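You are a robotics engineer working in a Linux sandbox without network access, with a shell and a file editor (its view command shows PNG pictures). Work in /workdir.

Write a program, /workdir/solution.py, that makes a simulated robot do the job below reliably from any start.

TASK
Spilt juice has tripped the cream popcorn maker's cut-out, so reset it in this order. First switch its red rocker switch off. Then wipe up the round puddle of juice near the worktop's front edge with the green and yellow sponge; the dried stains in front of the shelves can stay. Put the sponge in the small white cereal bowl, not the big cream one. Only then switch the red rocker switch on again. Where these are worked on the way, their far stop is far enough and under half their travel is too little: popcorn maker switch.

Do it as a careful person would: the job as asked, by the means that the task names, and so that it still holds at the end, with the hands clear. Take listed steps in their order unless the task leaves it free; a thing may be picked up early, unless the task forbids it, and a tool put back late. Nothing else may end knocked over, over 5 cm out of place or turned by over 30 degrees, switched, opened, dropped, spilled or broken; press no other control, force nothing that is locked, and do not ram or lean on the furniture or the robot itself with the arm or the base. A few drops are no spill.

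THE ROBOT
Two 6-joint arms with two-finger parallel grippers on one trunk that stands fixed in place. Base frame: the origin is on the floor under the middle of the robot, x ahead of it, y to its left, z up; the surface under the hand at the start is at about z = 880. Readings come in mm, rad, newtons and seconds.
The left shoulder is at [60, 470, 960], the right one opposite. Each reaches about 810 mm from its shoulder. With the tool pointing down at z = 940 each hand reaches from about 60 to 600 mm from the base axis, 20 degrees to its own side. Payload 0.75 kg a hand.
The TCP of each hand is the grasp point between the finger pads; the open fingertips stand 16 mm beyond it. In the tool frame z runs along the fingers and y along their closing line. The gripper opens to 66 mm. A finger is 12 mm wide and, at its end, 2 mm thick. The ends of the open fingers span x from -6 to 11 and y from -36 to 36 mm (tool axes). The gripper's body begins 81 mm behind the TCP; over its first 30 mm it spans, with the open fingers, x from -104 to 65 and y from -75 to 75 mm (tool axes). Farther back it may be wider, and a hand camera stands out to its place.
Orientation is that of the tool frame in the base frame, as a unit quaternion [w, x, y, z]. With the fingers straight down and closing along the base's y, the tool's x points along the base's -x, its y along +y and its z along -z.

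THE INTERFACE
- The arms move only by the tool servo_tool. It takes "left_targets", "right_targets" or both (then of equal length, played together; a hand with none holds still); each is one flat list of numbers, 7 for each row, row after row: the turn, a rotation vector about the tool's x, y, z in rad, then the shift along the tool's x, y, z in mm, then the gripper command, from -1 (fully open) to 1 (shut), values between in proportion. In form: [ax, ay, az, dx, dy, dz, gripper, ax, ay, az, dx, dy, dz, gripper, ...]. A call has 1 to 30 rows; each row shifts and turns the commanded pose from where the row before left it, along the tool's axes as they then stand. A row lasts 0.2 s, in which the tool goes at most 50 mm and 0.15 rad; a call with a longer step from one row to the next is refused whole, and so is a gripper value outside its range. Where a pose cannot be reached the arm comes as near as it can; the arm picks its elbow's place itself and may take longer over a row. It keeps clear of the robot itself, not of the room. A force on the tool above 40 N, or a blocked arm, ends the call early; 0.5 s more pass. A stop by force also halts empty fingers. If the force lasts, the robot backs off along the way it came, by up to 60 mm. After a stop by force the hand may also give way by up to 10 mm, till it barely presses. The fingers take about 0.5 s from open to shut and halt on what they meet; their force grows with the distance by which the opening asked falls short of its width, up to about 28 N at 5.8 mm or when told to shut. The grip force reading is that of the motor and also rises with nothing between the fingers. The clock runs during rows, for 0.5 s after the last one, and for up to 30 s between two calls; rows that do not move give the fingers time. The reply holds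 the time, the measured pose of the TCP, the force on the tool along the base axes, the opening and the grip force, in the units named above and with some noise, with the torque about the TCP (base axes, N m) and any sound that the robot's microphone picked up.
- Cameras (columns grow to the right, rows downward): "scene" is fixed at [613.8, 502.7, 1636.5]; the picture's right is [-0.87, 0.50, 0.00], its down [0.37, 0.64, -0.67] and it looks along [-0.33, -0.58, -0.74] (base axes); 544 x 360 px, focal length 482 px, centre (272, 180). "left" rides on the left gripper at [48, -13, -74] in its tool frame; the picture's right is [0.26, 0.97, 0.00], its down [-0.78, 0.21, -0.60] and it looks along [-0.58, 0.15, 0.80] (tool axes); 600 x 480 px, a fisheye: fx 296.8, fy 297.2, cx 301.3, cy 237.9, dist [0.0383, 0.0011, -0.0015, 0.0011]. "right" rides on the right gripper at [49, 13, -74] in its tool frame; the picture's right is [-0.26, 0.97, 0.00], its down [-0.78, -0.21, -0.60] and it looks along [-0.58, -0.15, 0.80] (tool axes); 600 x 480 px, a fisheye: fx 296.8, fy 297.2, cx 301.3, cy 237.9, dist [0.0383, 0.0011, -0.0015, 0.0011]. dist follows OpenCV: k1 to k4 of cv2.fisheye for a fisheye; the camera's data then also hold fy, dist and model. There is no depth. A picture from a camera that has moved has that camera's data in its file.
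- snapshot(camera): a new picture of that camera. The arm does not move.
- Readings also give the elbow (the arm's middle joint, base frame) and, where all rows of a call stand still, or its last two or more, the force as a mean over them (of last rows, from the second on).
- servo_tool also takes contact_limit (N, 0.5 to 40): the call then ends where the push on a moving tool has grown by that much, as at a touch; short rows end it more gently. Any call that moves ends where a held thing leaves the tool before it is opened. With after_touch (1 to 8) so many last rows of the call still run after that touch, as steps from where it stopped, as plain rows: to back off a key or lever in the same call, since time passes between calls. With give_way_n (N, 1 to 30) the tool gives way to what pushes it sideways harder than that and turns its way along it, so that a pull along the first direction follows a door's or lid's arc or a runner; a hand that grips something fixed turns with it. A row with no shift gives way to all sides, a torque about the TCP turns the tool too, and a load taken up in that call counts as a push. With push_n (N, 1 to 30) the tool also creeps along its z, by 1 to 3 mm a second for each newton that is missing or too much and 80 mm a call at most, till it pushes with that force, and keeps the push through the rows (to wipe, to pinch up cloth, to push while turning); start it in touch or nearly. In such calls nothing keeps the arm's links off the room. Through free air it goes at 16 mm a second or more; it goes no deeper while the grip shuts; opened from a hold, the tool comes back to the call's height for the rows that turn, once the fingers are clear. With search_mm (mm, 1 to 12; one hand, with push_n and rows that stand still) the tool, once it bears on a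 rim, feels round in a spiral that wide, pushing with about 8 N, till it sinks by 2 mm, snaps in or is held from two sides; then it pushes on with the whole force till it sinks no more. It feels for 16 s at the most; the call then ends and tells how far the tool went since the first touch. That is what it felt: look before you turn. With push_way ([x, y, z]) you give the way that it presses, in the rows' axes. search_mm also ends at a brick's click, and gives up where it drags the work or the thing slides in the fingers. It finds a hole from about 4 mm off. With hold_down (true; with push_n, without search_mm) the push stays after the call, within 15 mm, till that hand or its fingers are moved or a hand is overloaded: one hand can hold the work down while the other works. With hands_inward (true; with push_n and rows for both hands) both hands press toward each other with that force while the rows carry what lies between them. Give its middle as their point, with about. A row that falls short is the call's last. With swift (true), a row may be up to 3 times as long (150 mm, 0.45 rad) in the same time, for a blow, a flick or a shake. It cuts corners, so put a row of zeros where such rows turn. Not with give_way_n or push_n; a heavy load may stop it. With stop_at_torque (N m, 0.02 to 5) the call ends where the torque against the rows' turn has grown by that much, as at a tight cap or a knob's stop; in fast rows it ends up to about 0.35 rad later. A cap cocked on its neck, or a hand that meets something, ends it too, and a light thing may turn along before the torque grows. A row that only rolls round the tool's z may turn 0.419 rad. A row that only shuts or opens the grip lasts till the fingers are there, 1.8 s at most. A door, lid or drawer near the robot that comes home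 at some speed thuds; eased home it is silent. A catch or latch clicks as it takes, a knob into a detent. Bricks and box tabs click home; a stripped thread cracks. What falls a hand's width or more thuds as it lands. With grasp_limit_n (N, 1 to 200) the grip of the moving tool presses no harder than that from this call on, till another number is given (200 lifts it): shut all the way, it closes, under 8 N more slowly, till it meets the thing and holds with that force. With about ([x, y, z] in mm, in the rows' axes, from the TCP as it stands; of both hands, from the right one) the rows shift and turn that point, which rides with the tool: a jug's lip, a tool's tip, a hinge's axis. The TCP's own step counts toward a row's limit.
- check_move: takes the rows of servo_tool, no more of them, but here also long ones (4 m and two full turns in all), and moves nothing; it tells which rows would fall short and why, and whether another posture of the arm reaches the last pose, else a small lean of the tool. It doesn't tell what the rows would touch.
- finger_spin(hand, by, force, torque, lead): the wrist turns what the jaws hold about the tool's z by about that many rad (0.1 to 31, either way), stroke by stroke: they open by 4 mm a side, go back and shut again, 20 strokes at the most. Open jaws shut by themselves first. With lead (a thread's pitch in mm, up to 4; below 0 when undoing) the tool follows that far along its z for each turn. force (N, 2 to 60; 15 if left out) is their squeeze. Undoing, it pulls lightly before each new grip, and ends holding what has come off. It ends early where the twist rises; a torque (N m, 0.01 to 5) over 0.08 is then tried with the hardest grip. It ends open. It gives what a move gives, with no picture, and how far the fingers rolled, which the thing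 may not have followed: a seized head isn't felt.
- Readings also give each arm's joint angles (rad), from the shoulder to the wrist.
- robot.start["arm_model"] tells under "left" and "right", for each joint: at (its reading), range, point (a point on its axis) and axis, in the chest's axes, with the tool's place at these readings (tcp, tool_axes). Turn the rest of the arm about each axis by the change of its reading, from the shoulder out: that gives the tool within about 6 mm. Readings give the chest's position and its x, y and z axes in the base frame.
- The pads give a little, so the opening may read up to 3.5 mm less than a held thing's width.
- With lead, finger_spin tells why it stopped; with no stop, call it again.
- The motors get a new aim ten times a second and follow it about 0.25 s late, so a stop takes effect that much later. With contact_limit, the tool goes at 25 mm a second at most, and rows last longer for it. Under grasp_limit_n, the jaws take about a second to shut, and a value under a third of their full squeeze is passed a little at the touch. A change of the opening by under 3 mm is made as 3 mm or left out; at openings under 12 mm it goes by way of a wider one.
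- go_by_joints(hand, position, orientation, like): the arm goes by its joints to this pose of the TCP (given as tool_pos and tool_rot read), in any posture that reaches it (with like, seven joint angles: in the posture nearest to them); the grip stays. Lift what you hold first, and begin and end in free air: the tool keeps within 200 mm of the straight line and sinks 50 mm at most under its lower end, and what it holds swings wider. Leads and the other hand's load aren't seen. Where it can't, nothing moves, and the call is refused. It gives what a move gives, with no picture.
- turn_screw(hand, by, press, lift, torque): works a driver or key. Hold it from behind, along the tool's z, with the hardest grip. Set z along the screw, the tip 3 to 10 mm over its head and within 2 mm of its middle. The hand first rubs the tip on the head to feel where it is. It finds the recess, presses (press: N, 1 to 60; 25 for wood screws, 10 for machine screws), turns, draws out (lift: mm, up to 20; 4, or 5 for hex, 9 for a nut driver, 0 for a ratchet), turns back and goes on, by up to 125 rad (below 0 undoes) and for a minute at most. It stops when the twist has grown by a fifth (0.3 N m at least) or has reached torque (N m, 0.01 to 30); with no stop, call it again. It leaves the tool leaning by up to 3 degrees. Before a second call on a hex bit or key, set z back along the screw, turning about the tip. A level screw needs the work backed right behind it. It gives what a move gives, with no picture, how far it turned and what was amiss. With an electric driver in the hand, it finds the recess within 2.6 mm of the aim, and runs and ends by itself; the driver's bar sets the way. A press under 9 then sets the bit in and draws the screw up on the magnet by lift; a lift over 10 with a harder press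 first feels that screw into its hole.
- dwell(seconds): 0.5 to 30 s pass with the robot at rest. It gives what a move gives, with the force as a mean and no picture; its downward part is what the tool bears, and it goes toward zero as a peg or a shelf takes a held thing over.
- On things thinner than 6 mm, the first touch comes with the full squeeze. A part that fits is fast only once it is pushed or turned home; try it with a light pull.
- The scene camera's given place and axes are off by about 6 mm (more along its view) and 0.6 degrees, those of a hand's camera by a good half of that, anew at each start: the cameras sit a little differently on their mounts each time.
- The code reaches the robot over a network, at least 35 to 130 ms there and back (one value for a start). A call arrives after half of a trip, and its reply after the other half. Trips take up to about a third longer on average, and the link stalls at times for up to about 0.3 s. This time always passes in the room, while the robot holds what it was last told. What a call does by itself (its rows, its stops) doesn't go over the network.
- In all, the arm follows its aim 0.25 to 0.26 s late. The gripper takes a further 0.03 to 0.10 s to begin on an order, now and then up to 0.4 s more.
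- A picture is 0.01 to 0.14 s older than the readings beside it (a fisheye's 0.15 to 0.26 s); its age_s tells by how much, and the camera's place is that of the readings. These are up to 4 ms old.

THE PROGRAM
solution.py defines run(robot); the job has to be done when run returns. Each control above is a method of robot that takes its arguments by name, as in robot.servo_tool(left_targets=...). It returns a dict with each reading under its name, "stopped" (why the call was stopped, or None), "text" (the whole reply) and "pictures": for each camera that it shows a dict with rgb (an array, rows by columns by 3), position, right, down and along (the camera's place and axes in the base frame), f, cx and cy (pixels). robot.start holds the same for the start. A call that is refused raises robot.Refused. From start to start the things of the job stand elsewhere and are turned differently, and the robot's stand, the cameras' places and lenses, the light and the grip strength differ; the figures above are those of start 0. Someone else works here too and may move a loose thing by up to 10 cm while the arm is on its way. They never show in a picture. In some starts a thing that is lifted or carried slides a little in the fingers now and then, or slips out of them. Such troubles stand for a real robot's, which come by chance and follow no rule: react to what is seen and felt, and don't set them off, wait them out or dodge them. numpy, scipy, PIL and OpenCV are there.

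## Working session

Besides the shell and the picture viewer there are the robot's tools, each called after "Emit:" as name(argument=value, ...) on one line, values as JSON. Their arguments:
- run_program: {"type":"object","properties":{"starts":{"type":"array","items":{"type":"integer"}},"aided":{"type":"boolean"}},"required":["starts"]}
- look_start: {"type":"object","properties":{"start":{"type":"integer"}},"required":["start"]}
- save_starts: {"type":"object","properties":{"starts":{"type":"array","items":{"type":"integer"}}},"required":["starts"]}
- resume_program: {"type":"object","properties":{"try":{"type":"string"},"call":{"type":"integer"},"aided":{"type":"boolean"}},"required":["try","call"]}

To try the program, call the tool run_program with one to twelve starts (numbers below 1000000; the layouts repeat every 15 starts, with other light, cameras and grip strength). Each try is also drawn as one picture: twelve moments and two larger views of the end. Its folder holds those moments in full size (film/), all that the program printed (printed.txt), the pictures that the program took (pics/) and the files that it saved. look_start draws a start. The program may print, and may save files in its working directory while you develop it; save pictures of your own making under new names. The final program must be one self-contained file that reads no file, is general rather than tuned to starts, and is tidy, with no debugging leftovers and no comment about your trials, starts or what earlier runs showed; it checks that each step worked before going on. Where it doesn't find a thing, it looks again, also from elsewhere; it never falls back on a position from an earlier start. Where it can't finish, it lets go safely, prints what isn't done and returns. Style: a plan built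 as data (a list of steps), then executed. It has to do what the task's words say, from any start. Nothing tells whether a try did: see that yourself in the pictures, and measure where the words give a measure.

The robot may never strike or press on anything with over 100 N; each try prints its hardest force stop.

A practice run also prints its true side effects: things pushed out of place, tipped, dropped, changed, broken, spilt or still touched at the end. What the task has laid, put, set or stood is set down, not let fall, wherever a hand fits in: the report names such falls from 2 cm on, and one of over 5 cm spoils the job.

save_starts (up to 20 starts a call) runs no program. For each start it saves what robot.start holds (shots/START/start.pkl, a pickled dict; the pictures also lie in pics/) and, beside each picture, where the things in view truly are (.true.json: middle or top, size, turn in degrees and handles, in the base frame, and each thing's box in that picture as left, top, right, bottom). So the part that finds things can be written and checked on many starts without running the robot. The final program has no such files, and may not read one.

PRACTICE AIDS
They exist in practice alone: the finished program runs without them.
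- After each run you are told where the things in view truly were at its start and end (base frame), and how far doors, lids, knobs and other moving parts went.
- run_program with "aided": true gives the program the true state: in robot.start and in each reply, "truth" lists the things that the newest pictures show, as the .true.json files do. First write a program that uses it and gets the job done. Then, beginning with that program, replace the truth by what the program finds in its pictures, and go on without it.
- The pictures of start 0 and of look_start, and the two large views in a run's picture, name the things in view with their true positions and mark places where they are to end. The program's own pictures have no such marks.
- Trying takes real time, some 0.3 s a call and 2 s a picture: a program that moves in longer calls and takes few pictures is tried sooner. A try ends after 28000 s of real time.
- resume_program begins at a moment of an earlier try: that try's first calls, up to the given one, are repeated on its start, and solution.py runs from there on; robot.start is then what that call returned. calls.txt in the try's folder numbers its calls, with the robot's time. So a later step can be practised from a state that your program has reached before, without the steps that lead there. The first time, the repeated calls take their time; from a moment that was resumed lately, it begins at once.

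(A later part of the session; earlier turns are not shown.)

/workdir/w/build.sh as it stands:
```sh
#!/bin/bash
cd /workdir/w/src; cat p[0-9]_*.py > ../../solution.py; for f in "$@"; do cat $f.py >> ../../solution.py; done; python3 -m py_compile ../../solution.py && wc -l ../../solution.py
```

```bash
cd /workdir/w && cat src/p3_arm.py
```

```text
# --------------------------------------------------------------------------- the arms

STILL = np.zeros(6)
GRIP_LIMIT = 9.0
LEAST_SQUEEZE = 1.2                                    # resting fingers that press less hold nothing
SLACK = 0.05                                           # the angle by which friction lets the shoulder trail, both ways
WRIST = 200.0                                          # from the wrist's centre to the TCP
STRETCH = 590.0                                        # the farthest that the wrist is sent from the shoulder
HAND = np.array([                                      # the hand as balls: x, y, z, radius (tool frame)
    [4, 35, 8, 8], [4, -35, 8, 8], [4, 42, -15, 15], [4, -42, -15, 15],
    [14, 48, -42, 17], [14, -48, -42, 17], [-8, 48, -42, 17], [-8, -48, -42, 17],
    [0, 48, -95, 34], [0, -48, -95, 34], [0, 0, -100, 38], [0, 0, -150, 38], [0, 0, -200, 45],
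    [52, 0, -76, 20], [-88, 0, -120, 36]], float)


class Setback(Exception):
    """Something went wrong that another try may put right."""


def attitude(yaw, tilt):
    """The fingers pointing down, then swung by `tilt` toward the heading `yaw`; they close across it."""
    return turn(yaw * UP) @ turn([0, -tilt, 0]) @ np.diag([-1.0, 1.0, -1.0])


def wrapped(angle):
    return (angle + np.pi) % (2 * np.pi) - np.pi


def clearance(balls, posts):
    """The least gap between balls (x, y, z, radius) and upright posts (x, y, top, radius)."""
    balls, posts = np.asarray(balls)[:, None], np.asarray(posts)[None]
    aside = np.linalg.norm(balls[..., :2] - posts[..., :2], axis=2) - posts[..., 3]
    above = balls[..., 2] - posts[..., 2]
    apart = np.hypot(np.maximum(aside, 0), np.maximum(above, 0)) + np.minimum(np.maximum(aside, above), 0)
    return (apart - balls[..., 3]).min()


def hand_balls(tcp, axes):
    return np.c_[tcp + HAND[:, :3] @ axes.T, HAND[:, 3]]


def line(start, end, pace):
    """Poses on the straight way, at most `pace` mm apart, with a soft start and end."""
    shift, twist = end[0] - start[0], Rotation.from_matrix(start[1].T @ end[1]).as_rotvec()
    count = int(np.ceil(max(np.linalg.norm(shift) / pace, np.linalg.norm(twist) / 0.11, 1)))
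    return [(start[0] + share * shift, start[1] @ turn(share * twist)) for share in np.r_[(np.arange(count) + 0.5) / count, 1]]


class Arm:
    """One arm with its gripper and camera. Moves go from the measured pose, so each mends the last one's error."""

    def __init__(self, robot, side):
        self.robot, self.side = robot, side
        self.sign = 1.0 if side == "left" else -1.0
        self.shoulder = np.array([60.0, self.sign * 470.0, 960.0])
        self.opening = OPENING                         # as asked of the fingers
        self.mount_error = None                        # of the camera, in the tool frame
        self.lean = np.eye(3)                          # takes the hand's true attitude to the one read
        self.hold = None                               # how it holds the sponge
        self._read(robot.start)

    def _read(self, reply):
        self.tcp = np.array(reply[f"{self.side}_tool_pos"], float)
        self.axes = Rotation.from_quat(np.roll(reply[f"{self.side}_tool_rot"], -1)).as_matrix()
        self.gap, self.squeeze = reply[f"{self.side}_finger_gap"], reply[f"{self.side}_finger_force"]

    def bearing(self, place):
        return np.arctan2(place[1] - self.shoulder[1], place[0] - self.shoulder[0])

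    def spare_reach(self, tcp, axes):
        return STRETCH - np.linalg.norm(tcp - WRIST * axes[:, 2] - self.shoulder)

    def within_reach(self, tcp, axes):
        """The TCP drawn back, at the same height, as far as the arm needs."""
        wrist = tcp - WRIST * axes[:, 2] - self.shoulder
        beyond = np.hypot(*wrist[:2]) - np.sqrt(STRETCH ** 2 - wrist[2] ** 2)
        return tcp - max(beyond, 0) * unit(wrist * LEVEL)

    def send(self, rows, **options):
        """Plays the rows; tells whether to their end. Foam that gives in the grip can pass for a slip and end them early."""
        grip = 1 - 2 * self.opening / OPENING
        for first in range(0, len(rows), 30):
            flat = [float(value) for row in rows[first:first + 30] for value in (*row, grip)]
            reply = self.robot.servo_tool(**{f"{self.side}_targets": flat}, **options)
            self._read(reply)
            if self.hold and self.squeeze < LEAST_SQUEEZE:
                self.hold = None
                raise Setback("the sponge slipped out of the fingers")
            if reply["stopped"] and "left the tool" not in reply["stopped"]:
                raise Setback(f"the {self.side} arm {reply['stopped']}")
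            if reply["stopped"]:
                return False
        return True

    def follow(self, poses):
        path = [(self.tcp, self.axes), *poses]
        return self.send([np.r_[Rotation.from_matrix(axes.T @ next_axes).as_rotvec(), (next_tcp - tcp) @ axes]
                          for (tcp, axes), (next_tcp, next_axes) in zip(path, path[1:])])

    def nudge(self, shift, swing=(0, 0, 0), point=(0, 0, 0)):
        """Slowly shifts a point of the tool and swings the tool about it, leaving the joints' friction on the side where it is."""
        count = int(max(np.linalg.norm(shift) / 4, np.linalg.norm(swing) / 0.025)) + 1
        steps = [(share, turn(share * np.array(swing)) @ self.axes) for share in np.arange(1, count + 1) / count]
        self.follow([(self.tcp + share * shift + (self.axes - axes) @ point, axes) for share, axes in steps])

    def rub(self, steps, force):
        """Presses down with this force and keeps it up through the steps."""
        rows = [STILL] * 4 + [np.r_[0, 0, 0, step @ self.axes] for step in steps]
        self.send(rows, push_n=force, push_way=[float(part) for part in -UP @ self.axes])

    def raised(self, pose, share):
        """The pose with the whole arm swung up about the shoulder by this share of the joint's slack."""
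        tcp, axes = pose
        swing = turn(share * SLACK * unit(np.cross(tcp - WRIST * axes[:, 2] - self.shoulder, UP)))
        return self.shoulder + swing @ (tcp - self.shoulder), swing @ axes

    def go_through(self, poses):
        """Passes through the poses a little high and then lets down, so that the sticky shoulder never leaves it low."""
        high = [self.raised(pose, 1) for pose in [(self.tcp, self.axes), *poses]]
        return self.follow(high + [self.raised(poses[-1], share) for share in (0.6, 0.25, 0)])

    def move(self, tcp, axes=None, pace=28.0):
        axes = self.axes if axes is None else axes
        aim = (self.within_reach(np.asarray(tcp, float), axes), axes)
        if not any(self.go_through(line((self.tcp, self.axes), aim, pace)) for _ in range(5)):
            raise Setback("the sponge keeps sliding in the fingers")

    def settle(self, tcp, axes, within=3.0, pace=28.0):
        """Moves, and moves again while the soft joints leave the tool off its aim."""
        for _ in range(4):
            self.move(tcp, axes, pace)
            if np.linalg.norm(self.within_reach(tcp, axes) - self.tcp) < within:
                return

    def run_up(self, tcp, axes, way):
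        """Backs off and comes in along `way`, so that the joints' friction always ends up on the same side."""
        back = (tcp - 25 * way, axes)
        self.go_through([*line((self.tcp, self.axes), back, 15), *line(back, (tcp, axes), 9)])

    def open_to(self, opening):
        self.opening = opening
        if abs(self.gap - opening) > 2:
            for _ in range(6):
                if self.send([STILL] * 3, grasp_limit_n=GRIP_LIMIT):
                    return

    def look(self):
        """A picture from the hand's camera, placed by where the fingertips truly are."""
        self._read(self.robot.dwell(seconds=0.5))
        view = View(self.robot.snapshot(camera=self.side)["pictures"][self.side])
        if self.mount_error is None and self.gap > OPENING - 1:
            self.mount_error = find_fingertips(view, self.tcp, self.axes)
        if self.mount_error is not None:
            view.pos = view.pos - self.axes @ self.mount_error
        view.ride_on(self.tcp, self.lean)
        return view

    def inspect(self, place, distance, yaw, tilt):
        """Points the fingers at a place from this distance, takes a picture and parks."""
        axes = attitude(yaw, tilt)
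        self.move(place - distance * axes[:, 2], axes)
        view = self.look()
        self.park()
        return view

    def park(self):
        """Goes up and back to the arm's own side, looking at the middle of the worktop."""
        rest = np.array([290, self.sign * 240, WORKTOP + 240])
        if np.linalg.norm(self.tcp - rest) < 15:
            return
        if self.tcp[2] < WORKTOP + 130:
            self.move([*self.tcp[:2], WORKTOP + 150])
        axes = attitude(-self.sign * np.radians(35), np.radians(25))
        if self.sign * self.tcp[1] > 400:
            lane = attitude(0.0, np.radians(10))
            self.move([220, self.tcp[1], WORKTOP + 240], lane)
            self.move([220, self.sign * 340, WORKTOP + 240], lane)
        self.move(rest, axes)
```

```bash
cd /workdir/w && sed -n 1,290p src/p4_job.py
```

```text
# --------------------------------------------------------------------------- the job

ROLL = np.radians(11)                                  # of the hand as it goes down round the sponge, one finger first
PUSH_DEPTH, GRIP_DEPTH = 7.0, 16.0                     # of that finger's tip under the sponge's top
HOLD_HEIGHT = 18.0                                     # of the fingertips' middle over the sponge's underside
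SQUEEZED = 45.0                                        # the opening that holds the sponge
LAST_GAP = 9.0                                         # left under the sponge at release, so that it slides out of the fingers
SPRING = 10.0                                          # pressed farther than this, the sponge slides up between the fingers
WIPE_RADIUS, DRAG = 24.0, 80.0
DROP = 20.0                                            # the area of a drop of juice
BOWL_REST = 23.0                                       # height of the sponge's underside as it lies in the bowl
BOWL_PLAY = 15.0                                       # how far off the middle it still passes the rim
TILTS, STEEP = np.radians(np.arange(0, 51, 5)), np.radians(36)
ENOUGH = 25.0                                          # more room or spare reach than this is no better
CRAMPED = -15.0                                        # the least ease at which a hand is sent
KEEP_OUT = {"maker": (0, 0, 300, 75), "hood": (0, 70, 300, 50),        # upright posts: x, y from the maker, height, radius
            "dispenser": (-180, -310, 400, 80), "jar": (-98, 430, 100, 33)}
VEER = np.radians(10)                                  # a pressing right hand gives way to the left

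Grasp = namedtuple("Grasp", "yaw tilt side fingertip")  # the finger that goes first: its side of the tool, its tip's corner
Hold = namedtuple("Hold", "yaw tilt sag")              # sag: by how much the TCP reads high
Press = namedtuple("Press", "aim climb tilt depth")    # up the rocker's face; slope of the way; of the hand; past the touch
PRESSES = {False: Press(-14.5, np.radians(-15), np.radians(50), 11.0), True: Press(13.0, np.radians(8), np.radians(72), 12.0)}


def holding_pose(bottom, yaw, tilt):
    """The TCP and true attitude of a hand that holds the sponge with its underside's middle at `bottom`."""
    axes = attitude(yaw, tilt)
    return bottom + HOLD_HEIGHT * UP - axes @ [(TIP_NEAR + TIP_FAR) / 2, 0, TIP_END], axes


def first_found(finder, views):
    return next((found for found in map(finder, views) if found is not None), None)


def on_worktop(place, height=0.0):
    return np.array([place[0], place[1], WORKTOP + height])


class Job:
    """What is known of the worktop, and the steps of the job with their checks."""

    def __init__(self, robot):
        self.robot = robot
        self.right, self.left = Arm(robot, "right"), Arm(robot, "left")
        self.arms = (self.right, self.left)
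        self.ways = list(itertools.product(self.arms, TILTS))      # of holding the sponge
        self.switch = self.sponge = self.puddle = self.bowl = None
        self.juice, self.wipes = None, 0               # where to wipe next; how often it was wiped
        self.scene_error = np.zeros(3)                 # of the fixed camera's given place

    def other(self, arm):
        return self.left if arm is self.right else self.right

    def holder(self):
        return next((arm for arm in self.arms if arm.hold), None)

    def nearest_first(self, place):
        return sorted(self.arms, key=lambda arm: distances(arm.shoulder, place))

    # ---- looking

    def scene(self):
        view = View(self.robot.snapshot(camera="scene")["pictures"]["scene"])
        view.pos = view.hinge = view.pos - self.scene_error
        return view

    def glances(self, arms):
        """Pictures from the fixed camera and from these hands, as they stand."""
        yield self.scene()
        for arm in arms:
            yield arm.look()

    def views(self, arms):
        """Glances and then, if more are asked for, pictures from other places."""
        yield from self.glances(arms)
        for (x, y), arm in itertools.product([(380, 40), (520, 140), (330, 230)], arms):
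            if not self.holder():
                place = on_worktop([x, arm.sign * y])
                yield arm.inspect(place, 270, 0.6 * arm.bearing(place), np.radians(25 + (x - 380) / 10))

    def close_views(self, place):
        """Pictures of this place from close by, taken by the free hands."""
        for swing, arm in itertools.product(np.radians([0, 25]), self.nearest_first(place)):
            if not arm.hold:
                yield arm.inspect(place, 170, arm.bearing(place) + arm.sign * swing, np.radians(30))

    def search(self, name, finder, views):
        found = first_found(finder, views)
        if found is None:
            raise Setback(f"the {name} is not to be seen")
        return found

    def locate_switch(self):
        self.switch = self.search("switch", rough_switch, self.views([self.right]))

    def locate_sponge(self):
        """Finds the sponge; if it isn't lying flat with room for a hand, drags it free and looks again."""
        for attempt in range(4):
            for arm in self.arms:
                arm.park()
            spot = self.search("sponge", spot_sponge, self.views(self.arms))
            found = first_found(lambda view: find_sponge(view, spot), itertools.chain(self.glances([]), self.close_views(spot)))
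            if found:
                self.sponge = found
                if max(self.at_sponge(*way)[0] for way in self.ways) > CRAMPED:
                    return
            self.drag_free(spot, np.radians(40) * (-1) ** attempt * min(attempt, 1))
        raise Setback("the sponge won't lie flat in the open")

    def locate_bowl(self):
        self.bowl = self.search("cereal bowl", lambda view: find_bowl(view, self.fixtures()), self.views(self.arms[::-1]))

    def track_bowl(self):
        """Takes the bowl's new place if the fixed camera shows that someone has moved it."""
        rim = find_bowl(self.scene(), self.fixtures())
        if rim is not None and distances(rim, self.bowl) > 30:
            self.bowl = rim

    def see_bowl(self, view):
        """Takes the bowl's place from a hand's picture, or else from the fixed camera; returns the picture that shows it.

        Where both show it, the fixed camera's place is corrected so that it agrees with the hand.
        """
        scene = self.scene()
        by_hand, by_scene = find_bowl_near(view, self.bowl), find_bowl_near(scene, self.bowl)
        if by_scene is not None and (by_hand is None or distances(by_scene, by_hand) > 30):
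            self.bowl = by_scene
            return scene
        if by_hand is None:
            return None
        if by_scene is not None:
            self.scene_error += (by_scene - by_hand) * LEVEL
        self.bowl = by_hand
        return view

    def inspect_bowl(self):
        return self.search("cereal bowl", self.see_bowl, self.close_views(self.bowl))

    def look_round(self):
        for arm in self.arms:
            arm.park()
            arm.look()
        self.locate_switch()
        self.locate_bowl()
        self.inspect_bowl()
        rough = self.search("puddle", find_puddle, self.views(self.arms))
        self.puddle = self.search("puddle", find_puddle, self.close_views(rough["middle"]))
        self.juice = self.puddle["middle"] = (rough["middle"] + self.puddle["middle"]) / 2
        self.sponge = {"top": self.search("sponge", spot_sponge, self.views(self.arms))}

    def all_found(self):
        return all(arm.mount_error is not None for arm in self.arms)

    # ---- room for the hand

    def fixtures(self):
        """The popcorn maker and what stands round it, as upright posts (x, y, top, radius)."""
        x, y, _ = self.switch["pivot"] + 73 * heading(self.switch["yaw"])
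        return np.array(list(KEEP_OUT.values())) + [x, y, WORKTOP, 0]

    def bowl_post(self):
        return np.array([[*self.bowl[:2], WORKTOP + BOWL_HEIGHT, BOWL_RADIUS]])

    def ease(self, arm, bottom, yaw, tilt, play=0.0, rise=40.0, bowl=True):
        """How easily the arm holds the sponge so, `play` to any side and `rise` higher; below 0 it can't."""
        tcp, axes = holding_pose(bottom, yaw, tilt)
        balls = np.r_[hand_balls(tcp, axes), [[*(bottom + 16 * UP + s * heading(yaw)), 30] for s in (-18, 18)]]
        room = clearance(balls, np.r_[self.fixtures(), self.bowl_post()] if bowl else self.fixtures()) - play
        reach = arm.spare_reach(tcp + rise * UP, axes) - play
        twist = abs(wrapped(yaw - arm.bearing(bottom)))
        return min(room, ENOUGH) + min(reach, ENOUGH) + 3 * min(room, reach, 0) - ENOUGH - 4 * twist ** 2 - 12 * tilt

    def best_yaw(self, arm, bottom, tilt, yaws=None, **options):
        yaws = arm.bearing(bottom) + np.radians(np.arange(-75, 76, 15)) if yaws is None else yaws
        return max((self.ease(arm, bottom, yaw, tilt, **options), yaw) for yaw in yaws)

    def at_sponge(self, arm, tilt):
        return self.best_yaw(arm, on_worktop(self.sponge["top"]), tilt, self.sponge["yaw"] + np.array([0, np.pi]))

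    def at_juice(self, arm, tilt):
        return self.best_yaw(arm, on_worktop(self.juice), tilt, play=WIPE_RADIUS, rise=10)

    def at_bowl(self, arm, tilt):
        return self.best_yaw(arm, on_worktop(self.bowl, BOWL_REST), tilt, rise=25, bowl=False)

    # ---- the switch

    def see_switch(self):
        found = find_switch(self.right.look(), self.switch["yaw"])
        self.switch = found or self.switch
        return found

    def follow_switch(self):
        before = self.switch["pivot"]
        if not (self.see_switch() or self.see_switch()) or np.linalg.norm(self.switch["pivot"] - before) > 20:
            raise Setback("the switch is no longer where it was")

    def press_pose(self, on, back, swing, tilt):
        """The TCP, true attitude and way of a press on the rocker's raised end, `back` mm short of it."""
        press, yaw = PRESSES[on], self.switch["yaw"]
        face = rocker_axes(yaw, -np.sign(press.aim) * ROCKER_TILT)
        way = heading(yaw - VEER) * np.cos(press.climb) + UP * np.sin(press.climb)
        axes = attitude(yaw + swing, tilt)
        spot = self.switch["pivot"] + face @ [press.aim, -1.5, ROCKER[2]]
        return spot - back * way - axes @ [TIP_FAR, 0, TIP_END], axes, way

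    def press_stance(self, on):
        """The swing and tilt of the hand, as near to the best ones as room and reach allow."""
        best = PRESSES[on].tilt
        sponge = [[*self.sponge["top"][:2], WORKTOP + SPONGE[2], 45]]
        posts = [*self.fixtures()[2:], *self.bowl_post(), *([] if on else sponge)]

        def merit(stance):
            poses = [self.press_pose(on, back, *stance)[:2] for back in (-10, 45)]
            room = min(12, *(clearance(hand_balls(*pose)[2:], posts) for pose in poses))
            return room + 2 * min(self.right.spare_reach(*poses[0]), 0) - 15 * abs(stance[0]) - 40 * abs(stance[1] - best)

        return max(itertools.product(np.radians([0, -10, 10, -20, 20, -30, 30]), best + np.radians([0, -5, 5])), key=merit)

    def switch_is(self, on):
        """Looks at the rocker from some 10 cm before and above it."""
        arm = self.right
        arm.open_to(OPENING)
        for _ in range(3):
            yaw, pivot = self.switch["yaw"], self.switch["pivot"]
            arm.settle(pivot - 120 * heading(yaw) + 75 * UP, attitude(yaw, np.radians(50)), within=10)
            if not self.see_switch():
                arm.park()
                self.locate_switch()
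            elif np.linalg.norm(self.switch["pivot"] - pivot) < 25:
                return self.switch["on"] == on
        raise Setback("the switch can't be made out from close by")

    def work_switch(self, on):
        """Lines the fingertips up with the rocker's raised end and taps it; a slow push would tip the light maker."""
        if self.switch_is(on):
            return
        arm, stance = self.right, self.press_stance(on)
        for back, above in ((55, 25), (35, 0)):
            tcp, axes, _ = self.press_pose(on, back, *stance)
            arm.move(tcp + above * UP, self.switch["lean"] @ axes, pace=15)
            self.follow_switch()
        for attempt in range(12):
            tcp, axes, way = self.press_pose(on, 17, *stance)
            arm.run_up(tcp, self.switch["lean"] @ axes, way)
            self.follow_switch()
            ahead = self.press_pose(on, 0, *stance)[0] - arm.tcp
            if np.linalg.norm(np.cross(ahead, way)) < 1.5 + 0.1 * attempt:
                break
        else:
            raise Setback("the fingers won't line up with the switch")
        arm.open_to(0)
        stroke = np.r_[0, 0, 0, way @ arm.axes]
        arm.send([(ahead @ way + PRESSES[on].depth) * stroke, STILL, STILL, *[-15 * stroke] * 4])

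    # ---- picking the sponge up

    def drag_free(self, spot, swing):
        """Presses the shut fingertips on the sponge and draws it toward the open worktop, which lays it flat."""
        arm = self.nearest_first(spot)[0]
        for view in itertools.islice(self.close_views(spot), 1):
            spot = self.search("sponge", spot_sponge, [view])
        posts = np.r_[self.fixtures(), self.bowl_post()]

        def openness(yaw):
            end = on_worktop(spot) + DRAG * heading(yaw)
            return min(clearance([[*(end + spot) / 2 * LEVEL, 0]], posts), 70) - 0.2 * distances(end, self.puddle["middle"])

        way = heading(max(np.radians(np.arange(0, 360, 20)), key=openness) + swing)
        poses = [holding_pose(on_worktop(spot, 12), arm.bearing(spot) + twist, tilt)
                 for tilt in TILTS for twist in np.radians([0, 45, -45, 90, -90])]
        tcp, axes = next((pose for pose in poses if arm.spare_reach(pose[0] + 70 * UP, pose[1]) > 0
                          and clearance(hand_balls(*pose)[6:], posts) > 5), (None, None))
        if tcp is None:
            raise Setback("no hand can get at the sponge")
        arm.open_to(0)
        arm.move(tcp + 70 * UP, axes)
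        arm.move(tcp, axes, pace=8)
        arm.rub([DRAG / 12 * way] * 12, 1)
        arm.move(arm.tcp + 60 * UP, pace=10)
        arm.open_to(OPENING)

    def sight_sponge(self, arm, again=False):
        """Looks at the sponge under the hand; tells how far it lies from where it was taken to be."""
        found = follow_sponge(arm.look(), self.sponge) if again else find_sponge(arm.look(), self.sponge["top"])
        if found is None:
            return np.inf
```

```bash
cd /workdir/w && sed -n 291,544p src/p4_job.py; cat src/p5_plan.py; cat src/dev.py src/x_fault.py
```

```text
        moved = distances(found["top"], self.sponge["top"])
        self.sponge, arm.lean = found, found["lean"]
        return moved

    def along_sponge(self, yaw):
        """The heading along the sponge that is nearest to `yaw`."""
        return yaw + wrapped(2 * (self.sponge["yaw"] - yaw)) / 2

    def flank(self, grasp):
        """The middle of the top edge that the first finger passes, and the ways along it, out from it and up."""
        ways = turn(self.along_sponge(grasp.yaw) * UP) * [1, grasp.side, 1]
        return self.sponge["top"] + SPONGE[1] / 2 * ways[:, 1], ways

    def flank_pose(self, arm, grasp, out, up):
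        """The pose, as read, that has the first fingertip so far out from that edge and above it."""
        edge, ways = self.flank(grasp)
        axes = turn(-grasp.side * ROLL * ways[:, 0]) @ attitude(self.along_sponge(grasp.yaw), grasp.tilt)
        return edge + ways @ [-3, out, up] - axes @ grasp.fingertip, arm.lean @ axes

    def sight_fingertip(self, arm, grasp):
        """Looks how far the first fingertip is along that edge, out from it and above it."""
        if self.sight_sponge(arm, again=True) > 20:
            raise Setback("the sponge is no longer where it was")
        edge, ways = self.flank(grasp)
        return (arm.tcp + arm.lean.T @ arm.axes @ grasp.fingertip - edge) @ ways

    def hover_over_sponge(self, arm, tilt):
        """Brings the open fingers just over the sponge, the first one well clear of its flank; returns the grasp."""
        for height in (85, 100, 75, 90):
            ease, yaw = self.at_sponge(arm, tilt)
            if ease < 2 * CRAMPED:
                raise Setback("the hand has no room at the sponge")
            tcp, axes = holding_pose(on_worktop(self.sponge["top"], height) - 25 * heading(yaw), yaw, tilt)
            arm.settle(tcp, arm.lean @ axes, within=10)
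            if self.sight_sponge(arm) < 30:
                break
        else:
            raise Setback("the sponge is not under the hand")
        side = np.sign(wrapped(yaw - arm.bearing(self.sponge["top"]))) or 1
        grasp = Grasp(yaw, tilt, side, np.array([TIP_NEAR, side * OPENING / 2, TIP_END]))
        arm.move(*self.flank_pose(arm, grasp, 6, 35), pace=12)
        self.sight_fingertip(arm, grasp)
        for _ in range(6):
            arm.run_up(*self.flank_pose(arm, grasp, 6, 7), -UP)
            along, out, up = self.sight_fingertip(arm, grasp)
            twist = Rotation.from_matrix(arm.axes.T @ self.flank_pose(arm, grasp, 0, 0)[1]).magnitude()
            if abs(along + 3) < 7 and 3.5 < out < 10 and up > -3 and twist < 0.05:
                return grasp
        raise Setback("the fingers won't line up with the sponge")

    def sink(self, arm, grasp, place, depth):
        """Lowers the first fingertip from `place` to this depth; returns its new place."""
        for _ in range(5):
            if place[2] < 2 - depth:
                return place
            arm.nudge(-(depth + place[2]) * UP)
            place = self.sight_fingertip(arm, grasp)
        raise Setback("a finger has caught on the sponge")

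    def straddle(self, arm, grasp):
        """The open fingers barely span the sponge: the first goes down beside it and pushes it, then the other swings down."""
        lean, (along, out, _) = arm.lean, self.flank(grasp)[1].T
        try:
            place = self.sink(arm, grasp, self.sight_fingertip(arm, grasp), PUSH_DEPTH)
            before = self.sponge["top"]
            for _ in range(4):
                arm.nudge(-(3 + place[1]) * out)
                place = self.sight_fingertip(arm, grasp)
                if (before - self.sponge["top"]) @ out > 1.5 and place[1] < 4:
                    break
            arm.nudge(-(GRIP_DEPTH + place[2]) * UP, 0.8 * ROLL * grasp.side * along, grasp.fingertip)
            self.sink(arm, grasp, self.sight_fingertip(arm, grasp), GRIP_DEPTH)
            if Rotation.from_matrix(arm.lean.T @ lean).magnitude() > np.radians(4):
                raise Setback("a finger has tipped the sponge")
        finally:
            arm.lean = lean

    def pick_up(self, arm, tilt):
        arm.open_to(OPENING)
        grasp = self.hover_over_sponge(arm, tilt)
        try:
            self.straddle(arm, grasp)
            arm.open_to(SQUEEZED)
            if arm.squeeze < 1.7 * LEAST_SQUEEZE:
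                raise Setback("the fingers did not close on the sponge")
        except Setback:
            self.let_go(arm, WORKTOP)
            raise
        tcp, axes = holding_pose(on_worktop(self.sponge["top"]), self.along_sponge(grasp.yaw), tilt)
        arm.hold = Hold(self.along_sponge(grasp.yaw), tilt, arm.tcp[2] - tcp[2])
        arm.move(arm.tcp + 25 * UP, pace=10)

    # ---- carrying it and putting it down

    def bring(self, arm, bottom, within=5.0, pace=10.0):
        """Moves the held sponge's underside straight to `bottom`."""
        tcp, axes = holding_pose(bottom + arm.hold.sag * UP, arm.hold.yaw, arm.hold.tilt)
        arm.settle(tcp, arm.lean @ axes, within, pace)

    def carry(self, arm, place, yaw):
        """Takes the held sponge over `place`: low down, unless the bowl is there or on the way."""
        self.track_bowl()
        start = arm.tcp + TIP_END * arm.axes[:, 2]
        way = [[*(start + share * (place - start))[:2], 0, SPONGE[0] / 2 + 25] for share in np.linspace(0, 1, 15)]
        height = 25 if clearance(way, self.bowl_post()) > 0 else BOWL_HEIGHT + 30
        if start[2] - HOLD_HEIGHT < WORKTOP + height - 10:
            self.bring(arm, on_worktop(start, height), within=10, pace=15)
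        arm.hold = arm.hold._replace(yaw=yaw)
        self.bring(arm, on_worktop(place, height), within=8, pace=20)

    def set_down(self, arm, bottom):
        self.bring(arm, bottom + (LAST_GAP + 12) * UP)
        self.bring(arm, bottom + LAST_GAP * UP, within=4, pace=6)
        self.let_go(arm, bottom[2])

    def let_go(self, arm, level):
        """Opens and lifts the hand. A sponge that clings to one finger is pinned on `level` by the other and drawn off."""
        arm.hold = None
        top = np.r_[arm.tcp[:2], level + SPONGE[2] + TIP_END]
        for _ in range(4):
            arm.open_to(OPENING)
            sizes = []
            for height in (20, 40):
                arm.move(top + height * UP, pace=8)
                sizes.append((sponge_colour(arm.look()) > 0.5).mean())
            if sizes[1] < max(0.94 * sizes[0], 0.06):
                return
            arm.open_to(SQUEEZED)
            arm.move(top - 16 * UP, pace=8)
        raise Setback("the sponge clings to the fingers")

    def lay_down(self, arm, taking=lambda bottom, yaw: ENOUGH):
        """Lays the held sponge on a free, dry spot, well back from the front edge and easy for `taking`."""
        def merit(option):
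            if self.juice is not None and distances(option[0], self.juice) < 95:
                return -np.inf
            eases = self.ease(arm, *option, arm.hold.tilt), taking(*option)
            return min(eases) + 0.2 * sum(eases) + 5 * min(eases[0], 0)

        self.track_bowl()
        spots = [on_worktop([self.puddle["middle"][0] + x, y]) for x in range(-50, 101, 25) for y in range(-150, 151, 30)]
        bottom, yaw = max(itertools.product(spots, -arm.sign * np.radians([0, 30, 60, 75, 90, 120])), key=merit)
        self.carry(arm, bottom, yaw)
        self.set_down(arm, bottom)
        arm.park()

    def pass_over(self, giver, use):
        """Lays the held sponge where it can be taken in a way that suits its use."""
        best = sorted(((use(*way)[0], *way) for way in self.ways), key=lambda option: -option[0])[:4]
        self.lay_down(giver, lambda bottom, yaw: max(
            min(self.best_yaw(arm, bottom, tilt, [yaw, yaw + np.pi], rise=60)[0], ease) for ease, arm, tilt in best))

    def fetch_sponge(self, use):
        """Gets the sponge into a hand that is well placed for `use`, and if it can be for the bowl too; returns that arm."""
        def merit(way):
            taking, using = self.at_sponge(*way)[0], use(*way)[0]
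            if min(taking, using) < CRAMPED:
                return min(taking, 10) + 20 * way[1] - 100
            one_hand = way[1] < STEEP and min(taking, using, self.at_bowl(*way)[0]) > 0
            return min(taking, using) + ENOUGH * one_hand

        for _ in range(3):
            arm = self.holder()
            if arm and use(arm, arm.hold.tilt)[0] > min(0, max(use(*way)[0] for way in self.ways) + CRAMPED):
                return arm
            if arm:
                self.pass_over(arm, use)
            self.locate_sponge()
            arm, tilt = max(self.ways, key=merit)
            self.pick_up(arm, tilt)
            if use(arm, tilt)[0] > CRAMPED:
                return arm
        raise Setback("no hand can take the sponge there")

    # ---- wiping

    def wipe(self):
        arm = self.fetch_sponge(self.at_juice)
        self.carry(arm, self.juice, self.at_juice(arm, arm.hold.tilt)[1])
        self.bring(arm, on_worktop(self.juice), within=8, pace=8)
        angles = np.arange(0, 6 * np.pi + 0.01, np.pi / 6)
        radii = WIPE_RADIUS * np.minimum(np.minimum(angles, angles[::-1]) / (np.pi / 2), 1)
        path = np.array([radius * heading(angle) for radius, angle in zip(radii, angles)])
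        arm.rub(np.diff(path, axis=0), min(1 + self.wipes, 4))
        self.wipes += 1
        pressed = arm.tcp[2] - holding_pose(self.juice, arm.hold.yaw, arm.hold.tilt)[0][2]
        arm.hold = arm.hold._replace(sag=min(arm.hold.sag, pressed + SPRING))
        self.bring(arm, on_worktop(self.juice, 25), within=8, pace=12)

    def worktop_is_dry(self):
        """Moves the sponge aside and has the other hand look where the puddle was; what is left becomes the next aim."""
        arm, middle = self.holder(), self.puddle["middle"]
        self.carry(arm, middle + [-20, arm.sign * 150, 0], arm.hold.yaw)
        for view in itertools.chain(self.close_views(middle), self.glances([])):
            juice, points = juice_map(view)
            beyond = distances(points, middle) - self.puddle["radius"]
            wet = cv2.morphologyEx(((beyond < 40) & (juice > 0.5)).astype(np.uint8), cv2.MORPH_OPEN, np.ones((2, 2))) > 0
            if wet.sum() * CELL ** 2 > DROP * self.wipes:
                self.juice = points[wet].mean(axis=0)
                return False
            if np.isnan(juice[beyond < 25]).mean() < 0.1:
                self.juice = None
                return True
        return False

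    # ---- the bowl

    def bowl_is_below(self, arm):
        """Looks for the bowl under the held sponge, else from farther back; tells whether it is where it was taken to be."""
        before, seen = self.bowl, self.see_bowl(arm.look())
        if not seen:
            self.carry(arm, before - 150 * heading(arm.bearing(before)), arm.hold.yaw)
            self.locate_bowl()
        if distances(self.bowl, before) > BOWL_PLAY:
            return False
        if not seen:
            self.carry(arm, self.bowl, arm.hold.yaw)
        return True

    def lower_into_bowl(self, arm):
        """Lowers the sponge past the rim, with an eye on the bowl; tells whether that stayed under it."""
        for height in (BOWL_HEIGHT + 12, BOWL_HEIGHT - 8):
            if not self.bowl_is_below(arm):
                return False
            self.bring(arm, on_worktop(self.bowl, height), pace=6)
        return self.bowl_is_below(arm)

    def put_in_bowl(self):
        if not self.holder():
            self.locate_bowl()
            if self.sponge_is_in_bowl():
                return
        for _ in range(6):
            arm = self.fetch_sponge(self.at_bowl)
            self.carry(arm, self.bowl, self.at_bowl(arm, arm.hold.tilt)[1])
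            if self.lower_into_bowl(arm):
                return self.set_down(arm, on_worktop(self.bowl, BOWL_REST))
        raise Setback("the hand won't line up with the bowl")

    def sponge_is_in_bowl(self):
        view = self.inspect_bowl()
        colour, points = top_down(view, unhidden(view, sponge_colour(view)), WORKTOP + BOWL_HEIGHT)
        inside, about = ((colour[distances(points, self.bowl) < r] > 0.5).sum() * CELL ** 2 for r in (BOWL_RADIUS, 110))
        return inside > max(0.7 * about, 0.35 * SPONGE[0] * SPONGE[1])

    # ---- starting afresh, and ending

    def clear_hands(self):
        """Lays the sponge down, if it is held, and parks both hands open."""
        if self.holder():
            self.lay_down(self.holder())
        for arm in self.arms:
            arm.open_to(OPENING)
            arm.park()


# --------------------------------------------------------------------------- the plan

Step = namedtuple("Step", "name act check arguments tries")

PLAN = [
    Step("find the switch, the puddle, the sponge and the bowl", Job.look_round, Job.all_found, (), 3),
    Step("switch the popcorn maker off", Job.work_switch, Job.switch_is, (False,), 5),
    Step("wipe up the puddle", Job.wipe, Job.worktop_is_dry, (), 8),
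    Step("put the sponge in the cereal bowl", Job.put_in_bowl, Job.sponge_is_in_bowl, (), 8),
    Step("switch the popcorn maker on", Job.work_switch, Job.switch_is, (True,), 5),
]


def carry_out(job, step):
    """Does one step till its check holds; tells whether it did."""
    troubled = False
    for _ in range(step.tries):
        try:
            if troubled:
                job.clear_hands()
            step.act(job, *step.arguments)
            if step.check(job, *step.arguments):
                return True
            print(f"{step.name}: not done yet")
            troubled = False
        except (Setback, job.robot.Refused) as trouble:
            print(f"{step.name}: {trouble}")
            troubled = True
    return False


def run(robot):
    job = Job(robot)
    for number, step in enumerate(PLAN):
        if not carry_out(job, step):
            print("Not done: " + "; ".join(left.name for left in PLAN[number:]))
            break
        print(f"{step.name}: done")
    for _ in range(3):
        try:
            return job.clear_hands()
        except (Setback, robot.Refused) as trouble:
            print(f"clear the hands: {trouble}")


# DEV ONLY
import pickle as _pk, functools as _ft
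import builtins as _b
_LOG = open('log.txt', 'w', buffering=1)
def print(*a):
    _b.print(*a, file=_LOG)
    if not str(a[0]).startswith(' ') and not str(a[0]).endswith(': done') and not str(a[0]).startswith('REP'): _b.print('%.0fs' % _S['clock'], str(a[0])[:110])
np.set_printoptions(precision=1, suppress=True, linewidth=200)
_S = {'n': 0, 'truth': {}, 'clock': 0}
class _Rob:
    def __init__(s, r): s.r = r; s.start = r.start; s.Refused = r.Refused; s._t(r.start)
    def _t(s, x):
        for t in x.get('truth') or []: _S['truth'][t['name']] = t
        _S['clock'] = x.get('clock', _S['clock']); return x
    def snapshot(s, camera):
        x = s._t(s.r.snapshot(camera=camera)); _S['pic'] = x['pictures'][camera]; _S['n'] += 1
        if camera == 'scene': _pk.dump(dict(cam=_S['pic'], side='scene', truth=dict(_S['truth'])), open('v%03d.pkl' % _S['n'], 'wb'))
        return x
    def dwell(s, **k): return s._t(s.r.dwell(**k))
    def servo_tool(s, **k):
        x = s._t(s.r.servo_tool(**k)); sd = 'left' if 'left_targets' in k else 'right'
        o = {a: b for a, b in k.items() if 'targets' not in a and a != 'push_way'}
        print('      mv %.0f' % x['clock'], sd[0], len(k[sd + '_targets']) // 7, np.array(x[sd + '_tool_pos']), 'F', np.array(x[sd + '_contact_force']), 'gap', x[sd + '_finger_gap'], x[sd + '_finger_force'], o or '', (x['stopped'] or '').split(';')[0].replace('stopped', 'STOP'), ('HEARD ' + str(x['heard'])) if x.get('heard') else '')
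        return x
_look = Arm.look
def _look2(self):
    v = _look(self)
    _pk.dump(dict(cam=_S['pic'], side=self.side, p=self.tcp, R=self.axes, gap=self.gap, mount=self.mount_error, lean=self.lean, truth=dict(_S['truth']), hold=tuple(self.hold) if self.hold else None), open('v%03d.pkl' % _S['n'], 'wb'))
    return v
Arm.look = _look2
def _fmt(r):
    if isinstance(r, dict):
        return ' '.join('%s=%s' % (k, np.degrees(Rotation.from_matrix(v).as_rotvec())[:2] if k == 'lean' else round(float(np.degrees(v)), 1) if k in ('yaw', 'tilt') else v if isinstance(v, np.ndarray) else round(float(v), 2)) for k, v in r.items())
    return str(r)
def _wrapf(name, tname):
    f = globals()[name]
    def g(view, *a, **k):
        r = f(view, *a, **k); t = _S['truth'].get(tname, {})
        print('   v%03d' % _S['n'], 'scene' if view.dist is None else 'hand', name, _fmt(r), '| true', t.get('pivot', t.get('centre', '')), t.get('now', t.get('top_z', '')))
        return r
    globals()[name] = g
for _n, _t in (('find_switch', 'popcorn maker switch'), ('rough_switch', 'popcorn maker switch'), ('find_sponge', 'sponge'), ('follow_sponge', 'sponge'), ('spot_sponge', 'sponge'), ('find_bowl', 'cereal bowl'), ('find_bowl_near', 'cereal bowl'), ('find_puddle', ''), ('find_fingertips', '')): _wrapf(_n, _t)
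def _wrapm(name):
    f = getattr(Job, name)
    def g(self, *a, **k):
        print(' >', name, '%.0fs' % _S['clock'], *[x.side if isinstance(x, Arm) else getattr(x, '__name__', None) or (round(float(np.degrees(x))) if isinstance(x, float) and abs(x) < 7 else tuple(round(float(y), 2) for y in x[:3]) if isinstance(x, tuple) else x) for x in a])
        return f(self, *a, **k)
    setattr(Job, name, g)
for _n in ('inspect_bowl', 'lower_into_bowl', 'pick_up', 'carry', 'set_down', 'pass_over', 'lay_down', 'drag_free', 'clear_hands', 'let_go', 'straddle', 'wipe', 'worktop_is_dry', 'put_in_bowl', 'sponge_is_in_bowl', 'work_switch'): _wrapm(_n)
_sf = Job.sight_fingertip
def _sf2(self, arm, grasp):
    r = _sf(self, arm, grasp); print('   tip', r); return r
Job.sight_fingertip = _sf2
_lg = Job.let_go
def _lg2(self, arm, level):
    if arm.hold:
        arm.look(); t = _S['truth'].get('sponge', {}); print('   RELEASE level', level, 'tcp', arm.tcp, 'sag %.1f' % arm.hold.sag, t.get('centre'), t.get('top_z'))
    _lg(self, arm, level); t = _S['truth'].get('sponge', {}); print('   RELEASED', t.get('centre'), t.get('top_z'))
Job.let_go = _lg2
_run = run
def run(robot):
    import traceback
    try: _run(_Rob(robot))
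    except Exception:
        _b.print(traceback.format_exc(), file=_LOG); _b.print('CRASH', traceback.format_exc().splitlines()[-1][:150])

# EXPERIMENT faults
_F = {'slips': 0, 'sponge': 0, 'bowl': 0}
def _shift(job, place, r):
    for _ in range(50):
        q = place + _F['rng'].uniform(60, 100) * heading(_F['rng'].uniform(0, 6.3))
        if clearance([[q[0], q[1], 0, r]], job.fixtures()) > 10 and q[0] > job.switch['pivot'][0] - 380 + r: return q
    return place
_ls = Job.locate_sponge
def _ls2(self):
    _ls(self); _F['sponge'] += 1
    if _F['sponge'] == 1:
        q = _shift(self, self.sponge['top'], 50); print('REP sponge belief off by', q - self.sponge['top']); self.sponge['top'] = q; self.sponge['yaw'] += _F['rng'].uniform(-0.5, 0.5)
Job.locate_sponge = _ls2
_ca = Job.carry
def _ca2(self, arm, place, yaw):
    if place is not self.bowl: return _ca(self, arm, place, yaw)
    rng = _F['rng']; _F['bowl'] += 1
    if _F['bowl'] == 1:
        q = _shift(self, self.bowl, 75); print('REP bowl belief off by', q - self.bowl)
        old = self.bowl; self.bowl = q; self.track_bowl = lambda: None
        _ca(self, arm, q, yaw); del self.track_bowl
        return
    if _F['slips'] < 4:
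        _F['slips'] += 1
        d = rng.uniform(45, 135) if _F['slips'] < 4 else rng.uniform(0, 45)
        start = arm.tcp + TIP_END * arm.axes[:, 2]
        self.bring(arm, on_worktop(start, 98), within=10, pace=15)
        arm.hold = arm.hold._replace(yaw=yaw)
        self.bring(arm, on_worktop(place - d * heading(arm.bearing(place) + rng.uniform(-1, 1)), 98), within=8, pace=20)
        for g in (-1, 1 - 2 * SQUEEZED / OPENING): self.robot.servo_tool(**{arm.side + '_targets': [0, 0, 0, 0, 0, 0, g] * 5})
        self.scene(); arm.look(); t = _S['truth']['sponge']; b = _S['truth']['cereal bowl']
        print('REP slip %.0fs v%03d at %.0f' % (_S['clock'], _S['n'], d), 'from bowl %.0f' % distances(np.array(t['centre']), np.array(b['centre'])), t['centre'], t['top_z'], 'bowl', b['centre'])
    _ca(self, arm, place, yaw)
Job.carry = _ca2
_run0 = _run
def _run(robot):
    _F['rng'] = np.random.default_rng(int(abs(robot.start['right_tool_pos'][1]) * 10) + int(robot.start['pictures']['scene']['rgb'].sum() % 1000))
    del PLAN[4], PLAN[1]
    _run0(robot)
```

```bash
cd /workdir/w && ./build.sh dev x_fault
```

```text
1398 ../../solution.py
```

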